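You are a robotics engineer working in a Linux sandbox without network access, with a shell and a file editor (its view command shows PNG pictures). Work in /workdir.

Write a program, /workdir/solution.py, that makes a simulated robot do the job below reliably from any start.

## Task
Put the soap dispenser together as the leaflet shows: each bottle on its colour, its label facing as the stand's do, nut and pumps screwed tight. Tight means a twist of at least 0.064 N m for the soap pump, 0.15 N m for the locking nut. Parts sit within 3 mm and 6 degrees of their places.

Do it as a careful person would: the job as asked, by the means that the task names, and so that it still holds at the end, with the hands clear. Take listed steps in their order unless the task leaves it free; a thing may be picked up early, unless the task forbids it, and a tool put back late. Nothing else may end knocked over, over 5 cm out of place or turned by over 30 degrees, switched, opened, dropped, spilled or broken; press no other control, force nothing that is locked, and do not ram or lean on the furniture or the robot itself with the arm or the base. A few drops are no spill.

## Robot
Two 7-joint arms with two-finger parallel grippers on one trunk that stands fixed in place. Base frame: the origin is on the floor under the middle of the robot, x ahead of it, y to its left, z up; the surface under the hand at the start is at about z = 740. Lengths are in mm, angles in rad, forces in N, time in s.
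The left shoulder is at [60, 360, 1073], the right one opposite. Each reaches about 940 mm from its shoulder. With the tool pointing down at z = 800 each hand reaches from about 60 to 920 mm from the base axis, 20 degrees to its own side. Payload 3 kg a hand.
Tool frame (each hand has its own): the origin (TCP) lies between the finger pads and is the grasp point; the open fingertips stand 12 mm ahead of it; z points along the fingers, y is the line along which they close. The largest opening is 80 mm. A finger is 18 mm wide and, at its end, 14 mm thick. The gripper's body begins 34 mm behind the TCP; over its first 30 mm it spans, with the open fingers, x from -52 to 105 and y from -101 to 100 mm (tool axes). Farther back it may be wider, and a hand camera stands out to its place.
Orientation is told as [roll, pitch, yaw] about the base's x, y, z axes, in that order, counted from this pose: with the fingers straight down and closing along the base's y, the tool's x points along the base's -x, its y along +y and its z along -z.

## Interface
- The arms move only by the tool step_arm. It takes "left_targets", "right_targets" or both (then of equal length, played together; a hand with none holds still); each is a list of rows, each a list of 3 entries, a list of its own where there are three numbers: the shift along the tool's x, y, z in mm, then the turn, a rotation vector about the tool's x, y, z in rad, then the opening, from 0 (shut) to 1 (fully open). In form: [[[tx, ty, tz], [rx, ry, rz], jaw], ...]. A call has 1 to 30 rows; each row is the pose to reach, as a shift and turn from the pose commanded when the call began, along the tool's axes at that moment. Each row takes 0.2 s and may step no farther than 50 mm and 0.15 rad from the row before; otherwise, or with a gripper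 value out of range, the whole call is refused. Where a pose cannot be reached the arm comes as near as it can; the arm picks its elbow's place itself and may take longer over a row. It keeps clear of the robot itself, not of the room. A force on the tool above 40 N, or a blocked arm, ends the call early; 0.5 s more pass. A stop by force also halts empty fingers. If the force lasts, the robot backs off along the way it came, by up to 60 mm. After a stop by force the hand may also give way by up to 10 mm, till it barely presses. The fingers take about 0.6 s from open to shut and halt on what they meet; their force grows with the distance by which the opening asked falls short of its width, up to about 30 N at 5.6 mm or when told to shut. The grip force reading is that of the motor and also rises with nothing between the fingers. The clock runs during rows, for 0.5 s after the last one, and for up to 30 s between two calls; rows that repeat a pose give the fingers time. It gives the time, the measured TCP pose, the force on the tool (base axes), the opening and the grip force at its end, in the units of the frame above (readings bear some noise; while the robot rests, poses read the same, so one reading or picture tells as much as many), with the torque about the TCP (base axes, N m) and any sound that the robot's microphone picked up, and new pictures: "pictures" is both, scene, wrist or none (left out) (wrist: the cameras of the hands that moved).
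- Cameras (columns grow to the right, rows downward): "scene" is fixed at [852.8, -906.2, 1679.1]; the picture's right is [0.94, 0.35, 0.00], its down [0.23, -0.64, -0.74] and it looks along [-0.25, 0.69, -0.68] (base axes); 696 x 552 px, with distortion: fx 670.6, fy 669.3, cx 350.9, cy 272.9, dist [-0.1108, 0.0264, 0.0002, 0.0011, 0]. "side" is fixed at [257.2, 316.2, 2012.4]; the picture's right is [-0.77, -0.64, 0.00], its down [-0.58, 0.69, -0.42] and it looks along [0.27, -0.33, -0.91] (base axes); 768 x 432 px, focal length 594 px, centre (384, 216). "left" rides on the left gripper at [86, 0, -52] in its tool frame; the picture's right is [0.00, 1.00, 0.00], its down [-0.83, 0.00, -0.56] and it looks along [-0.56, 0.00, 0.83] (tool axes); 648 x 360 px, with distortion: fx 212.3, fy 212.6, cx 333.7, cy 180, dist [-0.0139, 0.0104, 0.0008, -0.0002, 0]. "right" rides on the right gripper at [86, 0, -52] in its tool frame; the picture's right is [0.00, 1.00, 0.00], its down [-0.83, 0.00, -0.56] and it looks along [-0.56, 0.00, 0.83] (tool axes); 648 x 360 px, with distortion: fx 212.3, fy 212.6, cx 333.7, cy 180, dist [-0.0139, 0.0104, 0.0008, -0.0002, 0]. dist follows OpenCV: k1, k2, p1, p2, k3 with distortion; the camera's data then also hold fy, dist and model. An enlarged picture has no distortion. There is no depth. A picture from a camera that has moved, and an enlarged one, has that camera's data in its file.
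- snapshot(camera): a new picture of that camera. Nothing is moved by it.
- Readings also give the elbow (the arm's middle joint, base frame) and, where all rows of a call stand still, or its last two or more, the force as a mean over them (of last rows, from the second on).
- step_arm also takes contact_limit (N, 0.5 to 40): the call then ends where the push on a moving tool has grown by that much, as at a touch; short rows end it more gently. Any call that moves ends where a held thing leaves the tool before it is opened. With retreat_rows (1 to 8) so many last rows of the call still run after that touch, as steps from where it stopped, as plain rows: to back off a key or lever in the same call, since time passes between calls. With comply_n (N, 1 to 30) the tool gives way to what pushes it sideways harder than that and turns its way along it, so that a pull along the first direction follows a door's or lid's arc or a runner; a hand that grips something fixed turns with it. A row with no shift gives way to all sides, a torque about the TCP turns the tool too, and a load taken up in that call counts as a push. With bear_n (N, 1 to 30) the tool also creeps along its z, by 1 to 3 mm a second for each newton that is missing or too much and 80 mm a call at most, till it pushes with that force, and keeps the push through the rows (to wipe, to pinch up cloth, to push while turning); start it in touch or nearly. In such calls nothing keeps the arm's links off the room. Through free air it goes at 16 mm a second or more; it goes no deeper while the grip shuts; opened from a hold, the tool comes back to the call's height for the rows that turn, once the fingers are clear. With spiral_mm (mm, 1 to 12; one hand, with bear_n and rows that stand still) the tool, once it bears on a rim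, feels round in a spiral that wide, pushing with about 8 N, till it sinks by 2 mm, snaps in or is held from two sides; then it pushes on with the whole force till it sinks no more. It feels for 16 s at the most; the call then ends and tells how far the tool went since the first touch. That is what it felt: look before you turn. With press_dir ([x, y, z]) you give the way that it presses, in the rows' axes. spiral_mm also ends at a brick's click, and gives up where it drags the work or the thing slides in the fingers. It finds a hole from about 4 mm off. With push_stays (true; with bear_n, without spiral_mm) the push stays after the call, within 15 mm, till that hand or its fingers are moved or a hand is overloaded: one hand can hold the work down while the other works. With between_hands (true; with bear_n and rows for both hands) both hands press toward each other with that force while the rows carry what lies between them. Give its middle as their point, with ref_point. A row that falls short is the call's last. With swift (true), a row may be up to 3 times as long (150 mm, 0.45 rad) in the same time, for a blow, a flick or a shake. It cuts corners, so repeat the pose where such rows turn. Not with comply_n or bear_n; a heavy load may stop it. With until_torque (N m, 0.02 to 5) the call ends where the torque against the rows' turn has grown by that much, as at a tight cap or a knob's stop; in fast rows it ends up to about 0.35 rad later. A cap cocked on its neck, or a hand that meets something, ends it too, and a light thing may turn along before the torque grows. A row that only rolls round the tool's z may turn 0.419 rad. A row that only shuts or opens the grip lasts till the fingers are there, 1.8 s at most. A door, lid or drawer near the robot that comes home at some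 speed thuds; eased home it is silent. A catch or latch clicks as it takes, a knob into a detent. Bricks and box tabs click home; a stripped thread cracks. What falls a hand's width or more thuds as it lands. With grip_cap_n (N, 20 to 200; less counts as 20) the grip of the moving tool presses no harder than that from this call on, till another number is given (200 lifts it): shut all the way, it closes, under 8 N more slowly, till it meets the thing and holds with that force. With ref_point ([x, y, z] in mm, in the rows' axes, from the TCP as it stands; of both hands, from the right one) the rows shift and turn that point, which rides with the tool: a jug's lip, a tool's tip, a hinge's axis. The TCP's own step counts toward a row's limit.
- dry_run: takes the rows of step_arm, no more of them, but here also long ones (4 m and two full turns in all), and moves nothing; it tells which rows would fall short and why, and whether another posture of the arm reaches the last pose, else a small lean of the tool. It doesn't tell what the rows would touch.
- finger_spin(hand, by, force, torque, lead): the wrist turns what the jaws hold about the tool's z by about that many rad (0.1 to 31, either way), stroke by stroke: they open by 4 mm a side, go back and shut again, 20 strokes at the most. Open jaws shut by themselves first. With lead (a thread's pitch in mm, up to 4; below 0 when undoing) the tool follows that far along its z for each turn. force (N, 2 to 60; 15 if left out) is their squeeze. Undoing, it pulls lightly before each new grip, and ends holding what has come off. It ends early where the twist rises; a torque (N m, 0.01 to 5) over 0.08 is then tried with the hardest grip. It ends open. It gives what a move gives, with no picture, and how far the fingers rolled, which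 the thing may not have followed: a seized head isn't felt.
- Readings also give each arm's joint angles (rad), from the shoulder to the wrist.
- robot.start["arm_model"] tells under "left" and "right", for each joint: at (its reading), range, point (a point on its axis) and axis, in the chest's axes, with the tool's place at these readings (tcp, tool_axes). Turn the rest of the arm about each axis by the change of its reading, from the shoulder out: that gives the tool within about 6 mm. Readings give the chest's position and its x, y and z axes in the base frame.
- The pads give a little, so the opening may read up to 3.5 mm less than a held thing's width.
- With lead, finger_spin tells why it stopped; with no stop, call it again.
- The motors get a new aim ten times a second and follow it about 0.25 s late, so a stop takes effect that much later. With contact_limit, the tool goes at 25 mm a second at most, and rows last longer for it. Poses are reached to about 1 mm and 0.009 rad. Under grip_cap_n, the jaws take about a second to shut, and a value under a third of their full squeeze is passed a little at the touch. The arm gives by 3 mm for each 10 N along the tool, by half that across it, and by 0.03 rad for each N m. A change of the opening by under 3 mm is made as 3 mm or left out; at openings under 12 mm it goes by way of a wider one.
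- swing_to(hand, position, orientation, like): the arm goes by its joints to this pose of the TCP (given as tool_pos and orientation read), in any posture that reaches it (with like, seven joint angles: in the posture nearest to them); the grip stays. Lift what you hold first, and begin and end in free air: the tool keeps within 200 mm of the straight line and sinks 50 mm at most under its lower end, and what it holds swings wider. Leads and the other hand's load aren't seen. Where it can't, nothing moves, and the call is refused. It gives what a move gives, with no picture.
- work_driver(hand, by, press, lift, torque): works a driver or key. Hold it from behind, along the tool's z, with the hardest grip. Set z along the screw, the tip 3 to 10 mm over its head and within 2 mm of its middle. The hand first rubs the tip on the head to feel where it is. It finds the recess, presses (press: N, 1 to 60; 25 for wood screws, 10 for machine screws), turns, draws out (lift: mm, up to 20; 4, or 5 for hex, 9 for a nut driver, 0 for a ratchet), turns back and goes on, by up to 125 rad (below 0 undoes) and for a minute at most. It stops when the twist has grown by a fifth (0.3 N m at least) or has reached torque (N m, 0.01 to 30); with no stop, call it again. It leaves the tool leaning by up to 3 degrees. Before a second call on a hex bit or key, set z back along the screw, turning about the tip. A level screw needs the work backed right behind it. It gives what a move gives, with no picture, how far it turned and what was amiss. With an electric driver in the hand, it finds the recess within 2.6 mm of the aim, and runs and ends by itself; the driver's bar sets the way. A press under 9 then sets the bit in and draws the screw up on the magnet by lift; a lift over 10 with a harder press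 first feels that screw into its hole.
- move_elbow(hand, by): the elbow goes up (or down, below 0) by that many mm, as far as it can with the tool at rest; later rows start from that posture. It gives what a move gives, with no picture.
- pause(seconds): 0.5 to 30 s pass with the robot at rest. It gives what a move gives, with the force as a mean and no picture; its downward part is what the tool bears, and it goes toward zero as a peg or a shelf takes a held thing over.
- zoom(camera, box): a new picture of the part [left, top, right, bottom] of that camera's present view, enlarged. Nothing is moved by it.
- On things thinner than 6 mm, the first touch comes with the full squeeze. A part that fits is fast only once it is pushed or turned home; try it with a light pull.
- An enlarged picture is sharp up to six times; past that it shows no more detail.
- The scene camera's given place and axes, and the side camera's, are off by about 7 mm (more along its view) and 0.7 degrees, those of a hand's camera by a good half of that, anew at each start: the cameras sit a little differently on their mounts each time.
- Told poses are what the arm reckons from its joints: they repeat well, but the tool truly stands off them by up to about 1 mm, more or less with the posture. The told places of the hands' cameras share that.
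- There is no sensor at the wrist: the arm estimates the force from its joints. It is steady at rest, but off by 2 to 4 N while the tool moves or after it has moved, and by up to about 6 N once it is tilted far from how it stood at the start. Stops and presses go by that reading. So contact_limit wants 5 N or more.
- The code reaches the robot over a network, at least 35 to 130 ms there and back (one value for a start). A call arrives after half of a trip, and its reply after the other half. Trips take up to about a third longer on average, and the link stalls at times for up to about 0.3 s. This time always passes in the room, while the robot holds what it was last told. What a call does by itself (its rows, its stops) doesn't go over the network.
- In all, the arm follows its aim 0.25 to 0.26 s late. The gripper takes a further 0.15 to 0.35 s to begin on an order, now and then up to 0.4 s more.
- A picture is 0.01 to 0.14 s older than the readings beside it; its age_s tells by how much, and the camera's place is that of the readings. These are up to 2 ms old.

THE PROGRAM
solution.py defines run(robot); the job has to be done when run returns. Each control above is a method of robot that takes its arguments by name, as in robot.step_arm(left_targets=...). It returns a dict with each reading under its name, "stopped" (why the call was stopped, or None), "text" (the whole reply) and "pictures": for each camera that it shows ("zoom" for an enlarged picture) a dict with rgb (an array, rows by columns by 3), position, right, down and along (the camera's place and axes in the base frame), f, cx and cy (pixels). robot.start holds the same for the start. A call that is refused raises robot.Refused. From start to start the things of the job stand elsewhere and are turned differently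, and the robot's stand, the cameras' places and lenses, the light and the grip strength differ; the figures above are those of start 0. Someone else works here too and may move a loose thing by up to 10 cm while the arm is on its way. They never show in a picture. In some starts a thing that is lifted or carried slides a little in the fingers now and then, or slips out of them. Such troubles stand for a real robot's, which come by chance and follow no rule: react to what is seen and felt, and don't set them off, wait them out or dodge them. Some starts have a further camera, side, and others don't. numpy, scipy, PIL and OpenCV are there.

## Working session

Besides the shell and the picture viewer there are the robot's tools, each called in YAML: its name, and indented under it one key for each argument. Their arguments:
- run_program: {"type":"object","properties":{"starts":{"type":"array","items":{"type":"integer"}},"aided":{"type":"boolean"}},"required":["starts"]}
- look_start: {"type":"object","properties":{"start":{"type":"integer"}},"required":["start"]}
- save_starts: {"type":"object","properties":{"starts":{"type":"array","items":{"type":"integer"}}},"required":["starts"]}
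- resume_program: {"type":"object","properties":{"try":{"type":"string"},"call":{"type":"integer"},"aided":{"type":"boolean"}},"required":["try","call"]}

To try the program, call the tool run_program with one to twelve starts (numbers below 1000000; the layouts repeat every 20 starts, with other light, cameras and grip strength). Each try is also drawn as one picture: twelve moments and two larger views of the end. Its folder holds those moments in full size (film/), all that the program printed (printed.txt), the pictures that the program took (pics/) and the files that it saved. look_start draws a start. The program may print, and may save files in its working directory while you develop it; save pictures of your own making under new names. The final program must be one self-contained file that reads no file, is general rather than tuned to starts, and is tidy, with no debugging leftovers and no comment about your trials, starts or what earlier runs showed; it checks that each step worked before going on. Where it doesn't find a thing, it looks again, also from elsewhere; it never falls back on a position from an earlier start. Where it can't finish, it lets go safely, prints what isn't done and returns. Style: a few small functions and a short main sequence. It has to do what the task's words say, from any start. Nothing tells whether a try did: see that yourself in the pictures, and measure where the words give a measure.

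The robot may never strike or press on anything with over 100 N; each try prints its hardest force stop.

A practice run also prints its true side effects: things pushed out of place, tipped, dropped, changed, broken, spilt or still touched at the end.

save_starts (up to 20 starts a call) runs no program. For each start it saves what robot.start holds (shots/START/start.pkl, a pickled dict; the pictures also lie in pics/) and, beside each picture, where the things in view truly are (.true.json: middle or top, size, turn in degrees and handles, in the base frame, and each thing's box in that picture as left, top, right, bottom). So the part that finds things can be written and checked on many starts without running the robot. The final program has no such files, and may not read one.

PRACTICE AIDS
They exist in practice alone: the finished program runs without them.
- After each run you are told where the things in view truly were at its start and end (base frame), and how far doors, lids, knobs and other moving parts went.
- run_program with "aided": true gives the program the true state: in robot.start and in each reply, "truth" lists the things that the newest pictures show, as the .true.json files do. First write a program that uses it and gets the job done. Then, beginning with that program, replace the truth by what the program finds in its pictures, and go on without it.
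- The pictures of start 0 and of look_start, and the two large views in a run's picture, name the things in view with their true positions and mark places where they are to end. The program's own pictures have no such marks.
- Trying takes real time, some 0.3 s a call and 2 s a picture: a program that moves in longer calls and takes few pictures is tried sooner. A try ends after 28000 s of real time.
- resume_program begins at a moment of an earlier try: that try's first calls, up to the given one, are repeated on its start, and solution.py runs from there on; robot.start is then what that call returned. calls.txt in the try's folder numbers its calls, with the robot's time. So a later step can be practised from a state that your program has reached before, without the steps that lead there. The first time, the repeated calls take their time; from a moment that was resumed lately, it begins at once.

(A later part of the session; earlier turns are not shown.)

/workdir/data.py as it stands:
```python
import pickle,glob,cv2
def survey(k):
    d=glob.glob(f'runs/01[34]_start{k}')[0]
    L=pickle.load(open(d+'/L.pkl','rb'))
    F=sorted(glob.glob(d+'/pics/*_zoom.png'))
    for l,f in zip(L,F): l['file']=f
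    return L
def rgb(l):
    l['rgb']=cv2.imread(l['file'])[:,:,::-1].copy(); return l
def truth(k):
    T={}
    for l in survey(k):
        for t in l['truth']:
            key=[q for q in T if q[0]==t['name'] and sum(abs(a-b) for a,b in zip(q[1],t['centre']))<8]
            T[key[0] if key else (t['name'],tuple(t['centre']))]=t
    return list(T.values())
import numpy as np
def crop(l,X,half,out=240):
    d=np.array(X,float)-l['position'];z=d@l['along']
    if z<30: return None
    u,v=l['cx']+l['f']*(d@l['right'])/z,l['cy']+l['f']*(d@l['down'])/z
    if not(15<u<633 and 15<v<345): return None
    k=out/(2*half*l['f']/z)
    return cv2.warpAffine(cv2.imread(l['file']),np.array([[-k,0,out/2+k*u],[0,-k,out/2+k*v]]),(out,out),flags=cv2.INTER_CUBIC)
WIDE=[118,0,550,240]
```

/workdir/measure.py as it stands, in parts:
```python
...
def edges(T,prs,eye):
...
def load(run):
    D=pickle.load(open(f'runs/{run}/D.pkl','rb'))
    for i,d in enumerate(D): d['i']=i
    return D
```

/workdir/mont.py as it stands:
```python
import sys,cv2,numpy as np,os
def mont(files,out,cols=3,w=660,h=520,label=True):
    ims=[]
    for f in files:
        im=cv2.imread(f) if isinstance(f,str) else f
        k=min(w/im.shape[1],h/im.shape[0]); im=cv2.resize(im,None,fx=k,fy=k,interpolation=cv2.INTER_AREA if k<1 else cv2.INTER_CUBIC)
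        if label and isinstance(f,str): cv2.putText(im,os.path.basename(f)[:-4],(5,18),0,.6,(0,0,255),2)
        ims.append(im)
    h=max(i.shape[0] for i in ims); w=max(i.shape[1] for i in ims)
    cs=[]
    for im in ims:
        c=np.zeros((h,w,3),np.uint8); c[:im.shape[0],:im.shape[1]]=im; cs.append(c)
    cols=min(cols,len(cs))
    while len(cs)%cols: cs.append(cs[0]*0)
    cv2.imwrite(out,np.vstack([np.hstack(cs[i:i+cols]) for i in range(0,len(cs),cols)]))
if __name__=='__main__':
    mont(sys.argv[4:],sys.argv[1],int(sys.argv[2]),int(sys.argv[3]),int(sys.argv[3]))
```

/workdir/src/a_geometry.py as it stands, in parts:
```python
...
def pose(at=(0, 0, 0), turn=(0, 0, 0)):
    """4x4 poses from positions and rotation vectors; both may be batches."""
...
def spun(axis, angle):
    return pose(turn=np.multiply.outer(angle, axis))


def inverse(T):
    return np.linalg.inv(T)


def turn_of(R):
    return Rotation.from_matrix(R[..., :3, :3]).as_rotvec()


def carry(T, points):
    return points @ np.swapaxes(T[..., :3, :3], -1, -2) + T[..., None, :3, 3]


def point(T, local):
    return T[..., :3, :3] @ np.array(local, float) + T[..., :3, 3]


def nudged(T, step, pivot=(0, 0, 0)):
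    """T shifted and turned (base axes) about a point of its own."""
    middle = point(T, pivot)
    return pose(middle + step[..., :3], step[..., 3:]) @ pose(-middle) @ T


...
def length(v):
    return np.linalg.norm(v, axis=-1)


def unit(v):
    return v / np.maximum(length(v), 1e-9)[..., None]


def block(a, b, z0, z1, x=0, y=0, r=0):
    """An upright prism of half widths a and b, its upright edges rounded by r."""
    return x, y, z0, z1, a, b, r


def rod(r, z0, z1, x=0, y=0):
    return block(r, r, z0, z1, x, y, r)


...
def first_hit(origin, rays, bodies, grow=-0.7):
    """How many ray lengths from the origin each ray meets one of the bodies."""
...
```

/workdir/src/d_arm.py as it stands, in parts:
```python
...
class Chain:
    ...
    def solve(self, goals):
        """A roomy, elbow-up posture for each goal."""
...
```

View /workdir/v/a.png

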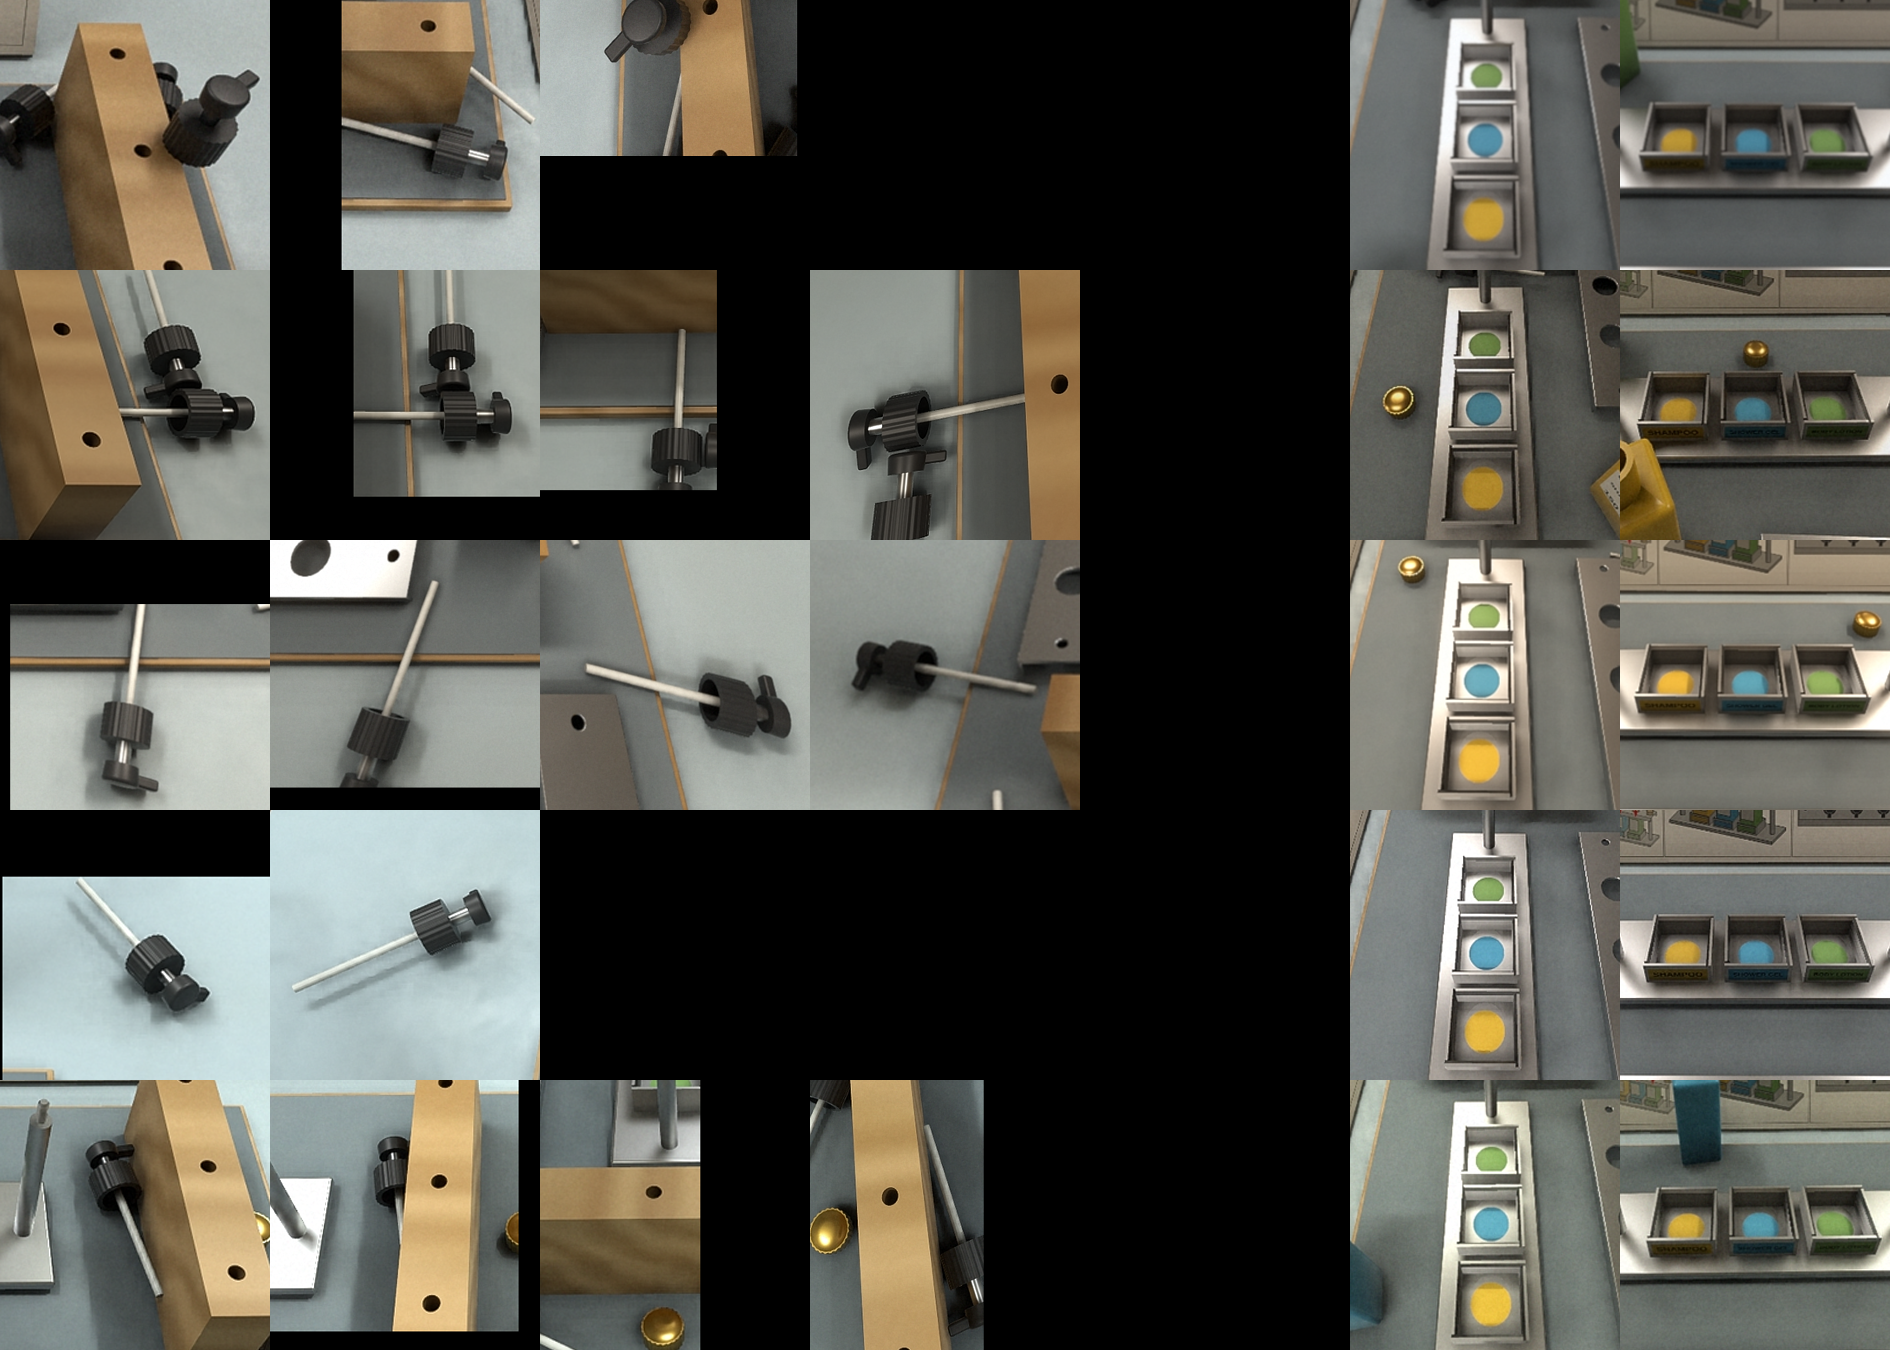

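```bash
cd /workdir && cat > src/b_parts.py <<'E'


# ---------------------------------------------------------------- the parts' drawings

def outline(*prisms, step=6):
    """Points round the ends of prisms, and the tangents there."""
    points, tangents = [], []
    for x, y, z0, z1, a, b, r in prisms:
        if r == a:
            angle = np.linspace(0, 2 * np.pi, max(6, int(6.3 * r / step)), endpoint=False)
            along = np.c_[-np.sin(angle), np.cos(angle), 0 * angle]
            ring = r * np.cross(along, Z)
        else:
            sides = [(s * way + side * out, way) for way, half, out in ((X, a - r, b * Y), (Y, b - r, a * X))
                     for side in (-1, 1) for s in np.linspace(-half, half, min(int(2 * half / step), 20) + 3)[1:-1]]
            ring, along = map(np.array, zip(*sides))
        for z in {z0, z1}:
            points.append(ring + (x, y, z))
            tangents.append(along)
    return np.vstack(points), np.vstack(tangents)


class Shape:
    """A part's solids, the prisms whose edges show, and how much brightness counts beside colour at these."""

    def __init__(self, solids, edges, middle, shading=1.0, step=3):
        self.solids, self.edges, self.middle, self.shading = solids, edges, np.array(middle, float), shading
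        self.rims = outline(*edges, step=step)

    def contour(self, eye):
        """Edge points and their tangents as seen from the eye, all in the part's frame."""
        points, tangents = [self.rims[0]], [self.rims[1]]
        for x, y, z0, z1, a, b, r in self.edges:
            heights = np.outer(np.linspace(z0, z1, min(int(z1 - z0) // 2, 20) + 2)[1:-1], Z)
            corners = np.array([(x + i * (a - r), y + j * (b - r), 0) for i in (-1, 1) for j in (-1, 1)])
            bearing = np.cross(corners.mean(0) - eye, unit((corners - eye) * (1, 1, 0)))[:, 2]
            for side, corner in ((1, corners[bearing.argmax()]), (-1, corners[bearing.argmin()])):
                points.append(corner + side * r * unit(np.cross(Z, corner - eye)) + heights)
                tangents.append(0 * heights + Z)
        return np.vstack(points), np.vstack(tangents)


PLACES = (62, 0, -62)
POSTS = [rod(6, 10, 111.4, y=y) for y in (-118, 118)] + [rod(3, 111.4, 125, y=-118)]
PLATE, RACK = block(40, 135, 4, 10), block(95, 18, 0, 78, -5, -215)
POCKETS = [block(2, 88, 10, 30, x) for x in (-24, 24)] + [block(24, 2, 10, 30, y=y + s) for y in PLACES for s in (-24, 24)]
STAND = Shape([PLATE, RACK, block(150, 290, -11, 0, -30), block(900, 1200, -90, -11), *POSTS, *POCKETS],
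              [block(40, 135, 10, 10), block(95, 18, 78, 78, -5, -215), *POSTS, *(rod(15, 11, 11, y=y) for y in PLACES),
               *(rod(3.6, 78, 78, x, -215) for x in (-75, -5, 65))], (0, 0, 11))
E
cat > src/c_vision.py <<'E'


# ---------------------------------------------------------------- seeing

class View:
    """An enlarged picture from a hand's camera."""

    def __init__(self, picture, arm):
        self.rgb, self.arm, self.hand = picture["rgb"], arm, arm.bodies()
        self.f, self.centre = picture["f"], np.array([picture["cx"], picture["cy"]]) - 0.5
        self.told = pose(picture["position"], turn_of(np.c_[picture["right"], picture["down"], picture["along"]]))

    @property
    def T(self):
        return self.told @ self.arm.mount

    def project(self, local):
        return self.f * local[..., :2] / np.maximum(local[..., 2:], 1) + self.centre

    def shows(self, pixels):
        return ((pixels > 1) & (pixels < np.array(self.rgb.shape[1::-1]) - 2)).all(-1)

    def edges_near(self, pixels, across, spread, shading):
        """How far across each contour point an edge lies, and how sure that is."""
        stride = max(0.5, spread / 4)
        steps = stride * np.arange(-14, 15)
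        image = cv2.GaussianBlur(np.sqrt(self.rgb.astype(np.float32)), (0, 0), max(0.7, stride))
        lines = pixels[:, None] + steps[:, None] * across[:, None]
        beside = (1 + stride) * across[:, None, ::-1] * (1, -1)
        profile = sum(cv2.remap(image, np.float32(lines + k * beside), None, cv2.INTER_LINEAR, None, cv2.BORDER_REPLICATE)
                      for k in (-1, 0, 1)) / 3
        change = profile[:, 4:] - profile[:, :-4]
        grey = change.mean(2, keepdims=True)
        energy = length(2 * (change - grey) + shading * grey) ** 2
        peak = (energy[:, 1:-1] >= energy[:, 2:]) & (energy[:, 1:-1] > energy[:, :-2])
        strength = peak * (energy / (energy + 4))[:, 1:-1] * np.exp(-0.5 * (steps[3:-3] / spread) ** 2)
        total = strength.sum(1)
        return strength @ steps[3:-3] / (total + 1e-9), total / (total + 0.15)


def align(shape, views, placed, slack, spreads, others=()):
    """Least-squares values, each within about its slack, that lay the shape's edges on the pictures' edges.

    placed(values, view) gives the poses of the shape and the camera. Also tells the share of edges that show.
    """
    values, share = np.zeros(len(slack)), 0
    for spread in spreads:
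        normal, pull, found = np.diag(1 / np.square(slack)), -values / np.square(slack), []
        for view in views:
            T, camera = np.broadcast_arrays(*placed(values + 1e-4 * np.eye(len(slack) + 1)[:, 1:], view))
            relative, eye = inverse(camera) @ T, camera[0, :3, 3]
            points, tangents = shape.contour(point(inverse(T[0]), eye))
            seen = view.shows(view.project(carry(relative[0], points)))
            seen[seen] = first_hit(eye, carry(T[0], points[seen]) - eye, [(T[0], shape.solids), *view.hand, *others]) > 1
            if seen.sum() < 8:
                continue
            local = carry(relative, points[seen])
            pixels = view.project(local)
            across = unit(view.project(local[0] + 0.1 * tangents[seen] @ relative[0, :3, :3].T) - pixels[0])[:, ::-1] * (1, -1)
            sigma = max(1.0, spread * view.f / np.median(local[0, :, 2]))
            offset, sure = view.edges_near(pixels[0], across, sigma, shape.shading)
            slope = ((pixels[1:] - pixels[0]) * across).sum(2) / 1e-4
            normal += slope * sure @ slope.T / sigma ** 2
            pull += slope * sure @ offset / sigma ** 2
            found.extend(sure)
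        values += np.linalg.solve(normal, pull)
        share = sum(found) / (len(found) + 10)
    return values, share


def calibrate(stand, views, arms):
    """Fit the stand's place and each camera's place on its mount to all pictures at once."""
    def mount(values, arm):
        own = values[..., 6 * arms.index(arm) + 6:]
        return arm.mount @ pose(own[..., :3], own[..., 3:6])

    def placed(values, view):
        return nudged(stand, values[..., :6]), view.told @ mount(values, view.arm)

    slack = [5, 5, 0.02, 1e-5, 1e-5, 0.03] + [3, 3, 5, 0.01, 0.01, 0.01] * len(arms)
    values, share = align(STAND, views, placed, slack, (8, 8, 6, 5, 4, 3, 2, 2, 1.5, 1, 1, 0.7, 0.5, 0.5))
    for arm in arms:
        arm.mount = mount(values, arm)
    return nudged(stand, values[:6]), share
E
cat > off.py <<'E'
import os
os.environ['OPENBLAS_NUM_THREADS']='1'
import time,sys
from data import *
from mont import mont
for f in ('a_geometry','b_parts','c_vision'): exec(compile(open(f'src/{f}.py').read(),f'src/{f}.py','exec'))
np.set_printoptions(suppress=True,linewidth=200,precision=2)
class FakeArm:
    def __init__(s,n): s.name=n; s.mount=pose()
    def bodies(s): return []
def views_of(k,pick=lambda l:l['box']==WIDE):
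    arms={n:FakeArm(n) for n in('left','right')};V=[]
    for l in survey(k):
        if pick(l): v=View(rgb(l),arms[l['hand']]);v.l=l;V.append(v)
    return V,list(arms.values())
def true_stand(k): return pose([t['centre'][:2] for t in truth(k) if 'stand' in t['name']][0]+[751])
def draw(v,items,k=1.5,about=None,half=80,out=300):
    a=cv2.resize(v.rgb[:,:,::-1],None,fx=k,fy=k);o=np.zeros(2)+(k-1)/2
    if about is not None:
        l=point(inverse(v.T),about);u=v.project(l)
        if not v.shows(u): return None
        k=out/(2*half*v.f/l[2]);o=out/2-k*u
        a=cv2.warpAffine(v.rgb[:,:,::-1],np.array([[k,0,o[0]],[0,k,o[1]]]),(out,out),flags=cv2.INTER_CUBIC)
    eye=v.T[:3,3]
    for sh,T in items:
        P=carry(T,sh.contour(point(inverse(T),eye))[0]);ok=first_hit(eye,P-eye,[(t,s.solids) for s,t in items]+list(v.hand))>1
        for p in v.project(carry(inverse(v.T),P[ok])):
            if v.shows(p): cv2.circle(a,tuple(np.round((p*k+o)*8).astype(int)),6,(0,0,255),-1,cv2.LINE_AA,3)
    return a
E
cat > t1.py <<'E'
from off import *
rng=np.random.default_rng(0);CAL={}
for k in range(20):
    V,arms=views_of(k);S=true_stand(k);t=time.time()
    T,sh=calibrate(nudged(S,np.r_[rng.normal(0,4,2),0,0,0,rng.normal(0,.02)]),V,arms)
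    print(k,(T-S)[:3,3],round(turn_of(T)[2],4),round(sh,2),*[np.r_[a.mount[:3,3],turn_of(a.mount)*57.3] for a in arms],round(time.time()-t,1))
    CAL[k]=T,[a.mount for a in arms]
    if k==3: mont([draw(v,[(STAND,T)]) for v in (V[5],V[6],V[8],V[11])],'v/a.png',2,972,540)
pickle.dump(CAL,open('cal.pkl','wb'))
E
python3 t1.py
```

```text
0 [-0.27 -0.11 -0.  ] 0.0004 0.74 [ 0.22  1.52  1.23 -0.22 -0.4   0.51] [ 0.51 -0.04 10.29 -0.26 -0.08  0.09] 2.2
1 [ 0.14  0.04 -0.  ] -0.0001 0.75 [-4.   -3.38 -3.74 -0.02  0.14  0.03] [2.17 0.68 0.92 0.08 0.69 0.23] 1.7
2 [ 0.34  0.24 -0.  ] 0.0008 0.77 [-1.62 -3.28  1.54  0.06 -0.15  0.38] [3.43 3.85 5.71 0.   0.17 0.22] 1.7
3 [ 0.43 -0.56  0.  ] 0.0005 0.76 [ 0.76 -1.32 11.64 -0.07 -0.17 -0.26] [ 1.62 -2.6   1.75 -0.32  0.1   0.06] 1.4
4 [-0.49 -0.79  0.01] -0.0016 0.76 [ 0.43  0.25 -0.18  0.43  0.08  0.54] [ 1.44  2.1  -5.95 -0.19  0.22  0.23] 1.6
5 [-0.32 -0.03  0.  ] 0.0012 0.77 [-3.6   6.93  3.03  0.05  0.41  0.03] [-3.8   0.89  1.78  0.21 -0.03 -0.03] 1.8
6 [-0.35 -0.14  0.  ] -0.0009 0.74 [ 0.27  3.01 -0.32  0.27  0.26  0.22] [1.58 2.98 0.77 0.21 0.02 0.76] 1.6
7 [ 0.37 -0.02  0.  ] 0.0001 0.73 [-4.49 -4.5  -2.78  0.45  0.33 -0.03] [-0.91  3.18 -8.67 -0.1   0.05 -0.08] 1.7
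8 [ 0.48 -0.2   0.  ] 0.0004 0.75 [-5.76  2.92 -9.15  0.37  0.04 -0.18] [ 4.68 -0.21  0.76  0.15 -0.16 -0.16] 1.8
9 [ 0.26 -0.57 -0.01] -0.0027 0.74 [ 2.27 -4.59 -1.12  0.02 -0.9   0.07] [-0.48  1.14 -1.83 -0.32 -0.03  0.1 ] 1.7
10 [-0.42 -0.39 -0.  ] 0.0003 0.75 [-0.01  1.75 -4.5   0.31 -0.14 -0.42] [-3.68 -1.6  -6.36 -0.35  0.45 -0.06] 1.5
11 [0.64 0.11 0.  ] 0.0008 0.74 [-0.84  0.76 13.   -0.46 -0.19 -0.18] [-2.93 -2.02 -3.28  0.36 -0.13  0.33] 1.6
12 [ 0.21 -0.19 -0.  ] 0.0005 0.77 [ 3.97  3.22  0.55  0.33 -0.1   0.48] [ 0.47  1.02 -4.35 -0.18 -0.12  0.47] 1.4
13 [0.2  0.28 0.  ] -0.0016 0.77 [ 0.58 -0.28 -4.61 -0.24  0.01  0.2 ] [-2.93  2.23  9.81  0.59 -0.05 -0.11] 1.5
14 [0.39 0.38 0.  ] 0.0036 0.73 [-0.3   5.03 -1.42 -0.06  0.22 -0.42] [-2.18  0.77 13.41  0.55 -0.25 -0.43] 1.7
15 [ 0.34  0.22 -0.  ] -0.001 0.76 [-0.18 -1.07  0.7  -0.09 -0.22  0.39] [ 1.71  1.02  5.57 -0.01 -0.11  0.24] 1.2
16 [-0.18  0.47 -0.  ] 0.0004 0.75 [-2.43 -1.39  0.9   0.06 -0.17 -0.45] [ 2.54  1.72  2.18 -0.2  -0.09 -0.17] 1.8
17 [-0.4  -0.71  0.01] 0.0003 0.73 [ 6.86 -4.44 -6.62  0.3   0.3   0.37] [-0.83 -4.27 -2.21  0.02  0.17 -0.2 ] 1.7
18 [-0.14  0.59 -0.  ] -0.0005 0.73 [ 0.68 -1.01 -1.26  0.19 -0.31 -0.17] [ 1.51  1.62  7.65  0.12  0.17 -0.45] 1.8
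19 [ 0.91 -0.29 -0.01] 0.0008 0.74 [ 4.66  0.33  1.57 -0.08  0.    0.22] [-1.44 -2.43 -2.74  0.11 -0.05 -0.12] 1.4
```

View /workdir/v/a.png

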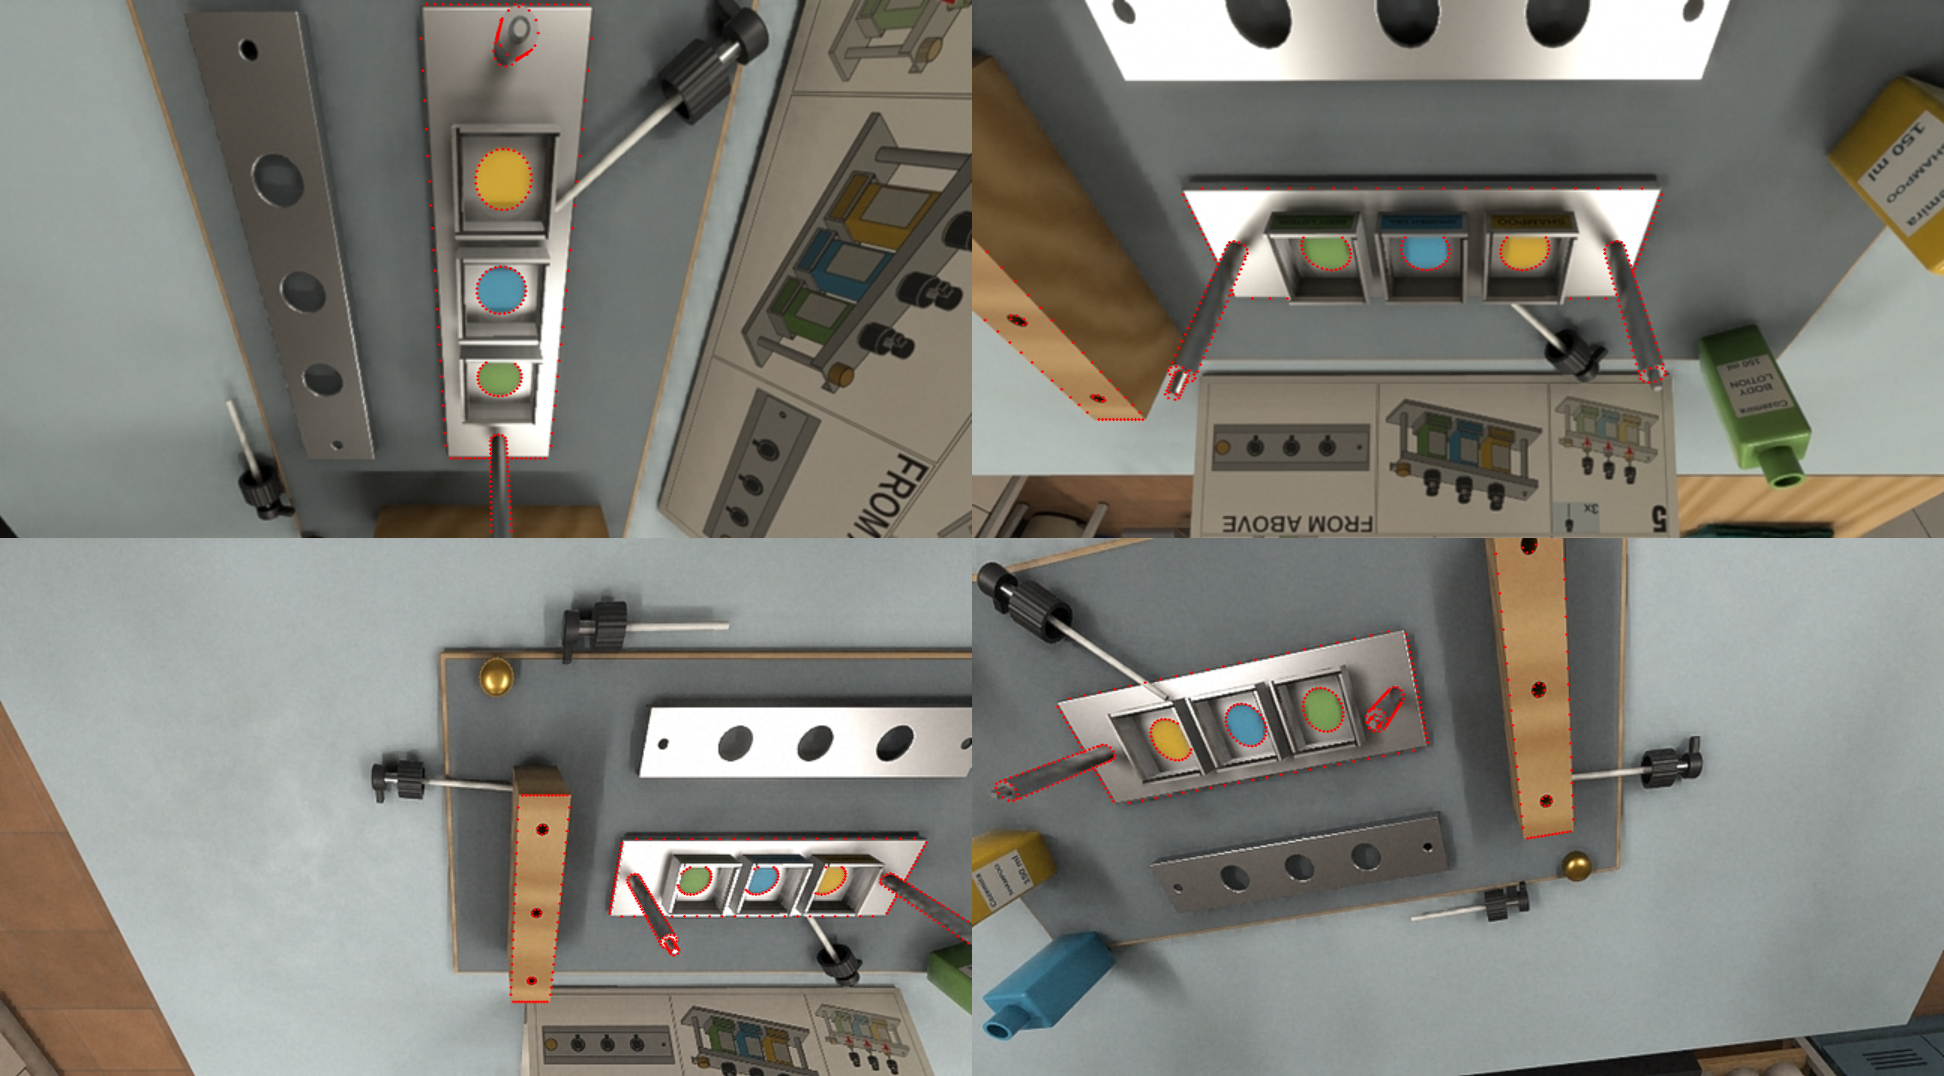

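```bash
cd /workdir && cat >> off.py <<'E'
def calibrated(k,pick=lambda l:l['box']==WIDE):
    V,arms=views_of(k,pick);T,m=pickle.load(open('cal.pkl','rb'))[k]
    for a,x in zip(arms,m): a.mount=x
    return V,arms,T
def true_pose(t):
    return pose(t['centre'])@spun(Z,np.radians(t['yaw']))@spun(X,np.radians(t['tilt']))@pose([0,0,-t['size'][2]/2])
E
cat > t2.py <<'E'
from off import *
from collections import defaultdict
D=defaultdict(list)
for k in range(20):
    V,arms,S=calibrated(k);TR=truth(k);refs=[]
    for v in V:
        eye=v.T[:3,3];im=cv2.GaussianBlur(v.rgb,(0,0),.8)
        def col(P):
            P=np.array(P,float);u=v.project(carry(inverse(v.T),P));ok=v.shows(u)&(first_hit(eye,P-eye,[(S,STAND.solids)],0)>.999)
            u=u[ok].round().astype(int);return im[u[:,1],u[:,0]].astype(float)
        mat=col(carry(S,outline(block(125,260,1,1,-30),block(90,170,1,1,-30))[0]));tab=col(carry(S,outline(block(180,350,-10,-10,-50))[0]))
        if len(mat)<10 or len(tab)<5: continue
        m=np.median(mat,0);tb=np.median(tab,0);refs.append((int(m.mean()),int(tb.mean())))
        def add(n,c):
            if len(c): D[n].append(np.median(c,0)/m)
        add('table',tab)
        for n,y in zip('ybg',PLACES): add('disc'+n,col(carry(S,outline(rod(8,11,11,y=y))[0])))
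        add('shadow-',col(carry(S,np.array([[x,-240,1] for x in range(-60,60,10)]))));add('shadow+',col(carry(S,np.array([[x,-190,1] for x in range(-60,60,10)]))))
        add('racktop',col(carry(S,np.array([[x,-205,78.5] for x in range(-60,60,10)]))));add('rackside',col(carry(S,np.array([[x,y,30] for x in range(-60,60,10) for y in(-234,-196)]))))
        for t in TR:
            T=true_pose(t);n=t['name'].split()
            if 'bottle' in n:
                for c in col(carry(T,np.array([[0,0,12],[0,0,95]]))): add(n[0],[c])
            if 'nut' in n: add('nut',col(carry(T,outline(rod(5,8,8))[0])))
            if 'pump' in n: add('collar'+('' if t['tilt']>45 else 'up'),col(carry(T,outline(rod(5,84,84))[0])))
    if k<3: print(refs)
for n,c in D.items():
    h=cv2.cvtColor(np.float32(c)[None],cv2.COLOR_RGB2HSV)[0];print(n,len(c),*np.percentile(h,[2,10,50,90,98],axis=0).T)
E
python3 t2.py
```

```text
[(94, 149), (97, 150), (98, 159), (77, 142), (85, 144), (72, 133), (97, 141), (85, 134), (82, 148), (67, 139), (81, 148), (85, 146), (78, 129), (100, 167)]
[(112, 175), (109, 158), (114, 175), (95, 161), (105, 170), (90, 163), (111, 168), (98, 156), (77, 144), (73, 150), (75, 154), (85, 151), (81, 139), (104, 171)]
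[(82, 131), (89, 137), (86, 137), (71, 126), (79, 127), (70, 131), (87, 126), (96, 155), (77, 149), (65, 141), (71, 148), (78, 147), (84, 158), (88, 147)]
table 280 [ 19.24  35.01 195.13 259.5  343.96] [0.   0.01 0.03 0.13 0.25] [1.3  1.52 1.67 1.99 2.19]
discy 222 [37.28 39.39 40.94 42.9  44.93] [0.46 0.65 0.7  0.73 0.75] [1.78 1.84 1.98 2.27 2.43]
discb 200 [196.08 196.89 198.6  200.67 202.32] [0.4  0.42 0.5  0.53 0.56] [1.44 1.48 1.61 1.95 2.15]
discg 220 [79.63 81.56 84.46 89.15 93.8 ] [0.28 0.36 0.41 0.44 0.45] [1.32 1.34 1.46 1.71 1.81]
shadow+ 181 [  7.35  13.46  38.81 287.93 349.87] [0.01 0.02 0.04 0.1  0.18] [0.44 0.51 0.59 0.71 0.82]
racktop 181 [26.49 28.2  29.88 32.   34.15] [0.37 0.44 0.48 0.51 0.53] [1.4  1.62 1.74 1.95 2.08]
rackside 216 [26.23 28.37 30.29 32.22 34.8 ] [0.28 0.33 0.53 0.57 0.58] [0.81 0.86 0.95 1.05 1.13]
yellow 293 [ 24.89  38.06  40.81  43.64 148.9 ] [0.02 0.22 0.77 0.9  0.95] [0.54 0.8  1.25 1.88 2.11]
blue 294 [ 37.85 194.92 198.73 201.82 207.08] [0.03 0.2  0.56 0.66 0.73] [0.23 0.57 0.95 1.57 1.7 ]
green 298 [ 27.81  73.81  86.61  94.13 196.25] [0.02 0.18 0.47 0.58 0.67] [0.3  0.47 0.79 1.37 1.68]
collarup 40 [  3.32  14.5   28.   322.15 349.29] [0.04 0.05 0.12 0.26 0.33] [0.21 0.23 0.31 0.65 0.74]
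nut 158 [34.7  36.09 38.18 41.66 44.57] [0.4  0.52 0.64 0.72 0.75] [0.8  0.87 1.63 1.98 2.25]
collar 388 [  2.69  10.36  25.6  251.49 354.4 ] [0.02 0.04 0.09 0.2  0.37] [0.15 0.23 0.48 0.78 1.5 ]
shadow- 40 [ 10.21  12.89  90.   265.78 318.46] [0.   0.01 0.02 0.04 0.06] [0.55 0.63 0.75 0.81 0.84]
```

```bash
cd /workdir && python3 - <<'E'
from off import *
# ortho view of the leaflet plane and side/back pictures
ims=[]
for k in (3,1):
    V,arms,S=calibrated(k,lambda l:l['box']==[0,0,648,360])
    print([t for t in truth(k) if 'leaf' in t['name']], S[:3,3])
    import json
    for f in glob.glob(f'shots/{k}/pics/*.true.json'):
        j=json.load(open(f)); j=j if isinstance(j,list) else j.get('things',j)
        print([{a:b for a,b in t.items() if a!='box'} for t in j if 'leaf' in t['name']])
    for v in (V[0],V[6]):
        T=S@pose([144,-110,-11],[0,np.radians(30),0])
        yy,zz=np.meshgrid(np.arange(240,-240,-1.),np.arange(330,-30,-1.))
        P=carry(T,np.c_[0*yy.ravel(),yy.ravel(),zz.ravel()])
        u=v.project(carry(inverse(v.T),P)).reshape(yy.shape+(2,))
        ims.append(cv2.remap(v.rgb[:,:,::-1],np.float32(u),None,1))
    for v in (V[3],V[10]): ims.append(cv2.resize(draw(v,[],about=point(S,[250,-110+(210 if v is V[3] else -210),50]),half=200,out=480),(360,360)))
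mont(ims,'v/a.png',4,480,360)
E
```

```text
[{'name': 'soap dispenser leaflet', 'centre': [895.0, -90.0, 873.0], 'size': [420.0, 193.0, 265.0], 'yaw': -90.0, 'tilt': 0, 'foot_top_z': [740.0, 1005.0]}] [655.43 -90.56 751.  ]
[]
[]
[]
[]
[{'name': 'soap dispenser leaflet', 'centre': [895.0, 110.0, 873.0], 'size': [420.0, 193.0, 265.0], 'yaw': -90.0, 'tilt': 0, 'foot_top_z': [740.0, 1005.0]}] [655.14 110.04 751.  ]
[]
[]
[]
[]
```

View /workdir/v/a.png

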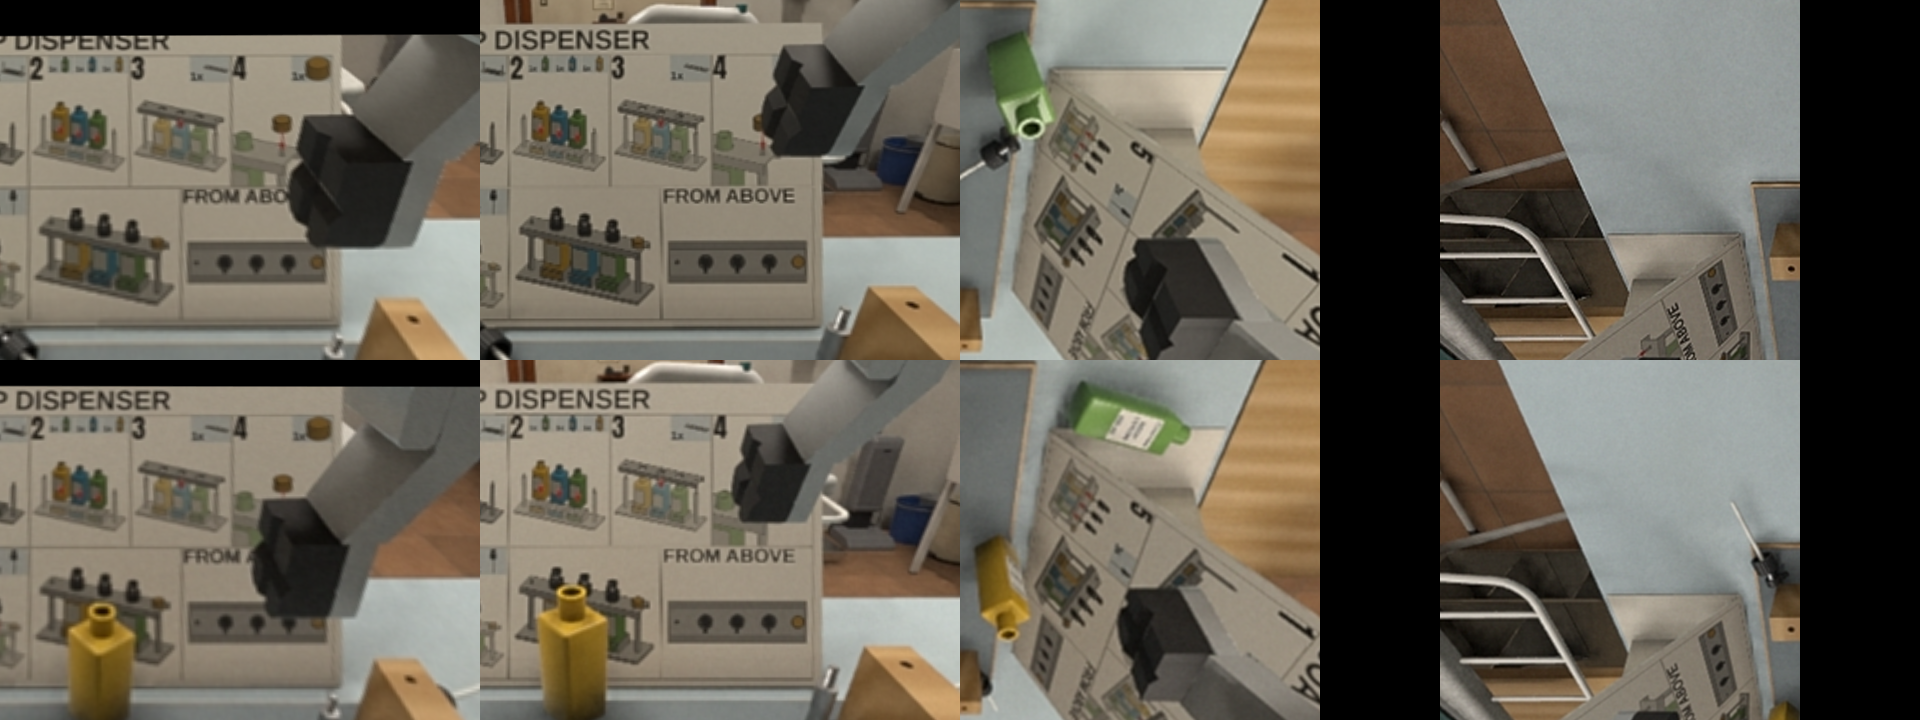

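```bash
cd /workdir && python3 - <<'E'
from off import *
ims=[]
for k in range(20):
    V,arms,S=calibrated(k,lambda l:l['box']==[0,0,648,360])
    S=true_stand(k)
    print(k,S[:2,3],[(t['centre']-S[:3,3],t['yaw']) for t in truth(k) if 'leaf' in t['name']],{t['name'] for t in truth(k) if not any(w in t['name'] for w in('dispenser','locking','pump'))})
    yy,xx=np.meshgrid(np.arange(900,-900,-4.),np.arange(1200,100,-4.))
    P=np.c_[xx.ravel(),yy.ravel(),740+0*xx.ravel()];st=[]
    for v in V:
        u=v.project(carry(inverse(v.T),P)).reshape(yy.shape+(2,))
        a=cv2.remap(v.rgb[:,:,::-1],np.float32(u.clip(-5,1e3)),None,1).astype('float32');a[~(v.shows(u)&(u[...,1]<300))]=np.nan;st.append(a)
    import warnings;warnings.simplefilter('ignore')
    ims.append(np.nan_to_num(np.nanmedian(st,0)).astype('uint8'))
mont(ims,'v/a.png',4,450,275)
E
```

```text
0 [655. -40.] [(array([236.,  24., 122.]), -91.0)] set()
1 [655. 110.] [(array([240.,   0., 122.]), -90.0)] set()
2 [755. 110.] [(array([249.,  10., 122.]), -90.0)] set()
3 [655. -90.] [(array([240.,   0., 122.]), -90.0)] set()
4 [655. -40.] [(array([240.,  13., 122.]), -90.0)] set()
5 [655.  10.] [(array([248., -23., 122.]), -90.0)] set()
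6 [655.  10.] [(array([240.,   0., 122.]), -90.0)] set()
7 [705. 110.] [(array([240.,   0., 122.]), -90.0)] set()
8 [655. -40.] [(array([244., 111., 122.]), -91.0)] set()
9 [655.  60.] [(array([240.,   0., 122.]), -90.0)] set()
10 [655.  60.] [(array([240.,   0., 122.]), -90.0)] set()
11 [655. 110.] [(array([249., -65., 122.]), -90.0)] set()
12 [705. -40.] [(array([245., -19., 122.]), -90.0)] set()
13 [655.  60.] [(array([240.,   0., 122.]), -90.0)] set()
14 [655.  60.] [(array([244., -21., 122.]), -91.0)] set()
15 [655.  10.] [(array([239.,  77., 122.]), -88.0)] set()
16 [755.  10.] [(array([240.,   0., 122.]), -90.0)] set()
17 [655.  10.] [(array([246., -10., 122.]), -91.0)] set()
18 [655.  60.] [(array([246.,  14., 122.]), -90.0)] set()
19 [705.  60.] [(array([240.,  26., 122.]), -91.0)] set()
```

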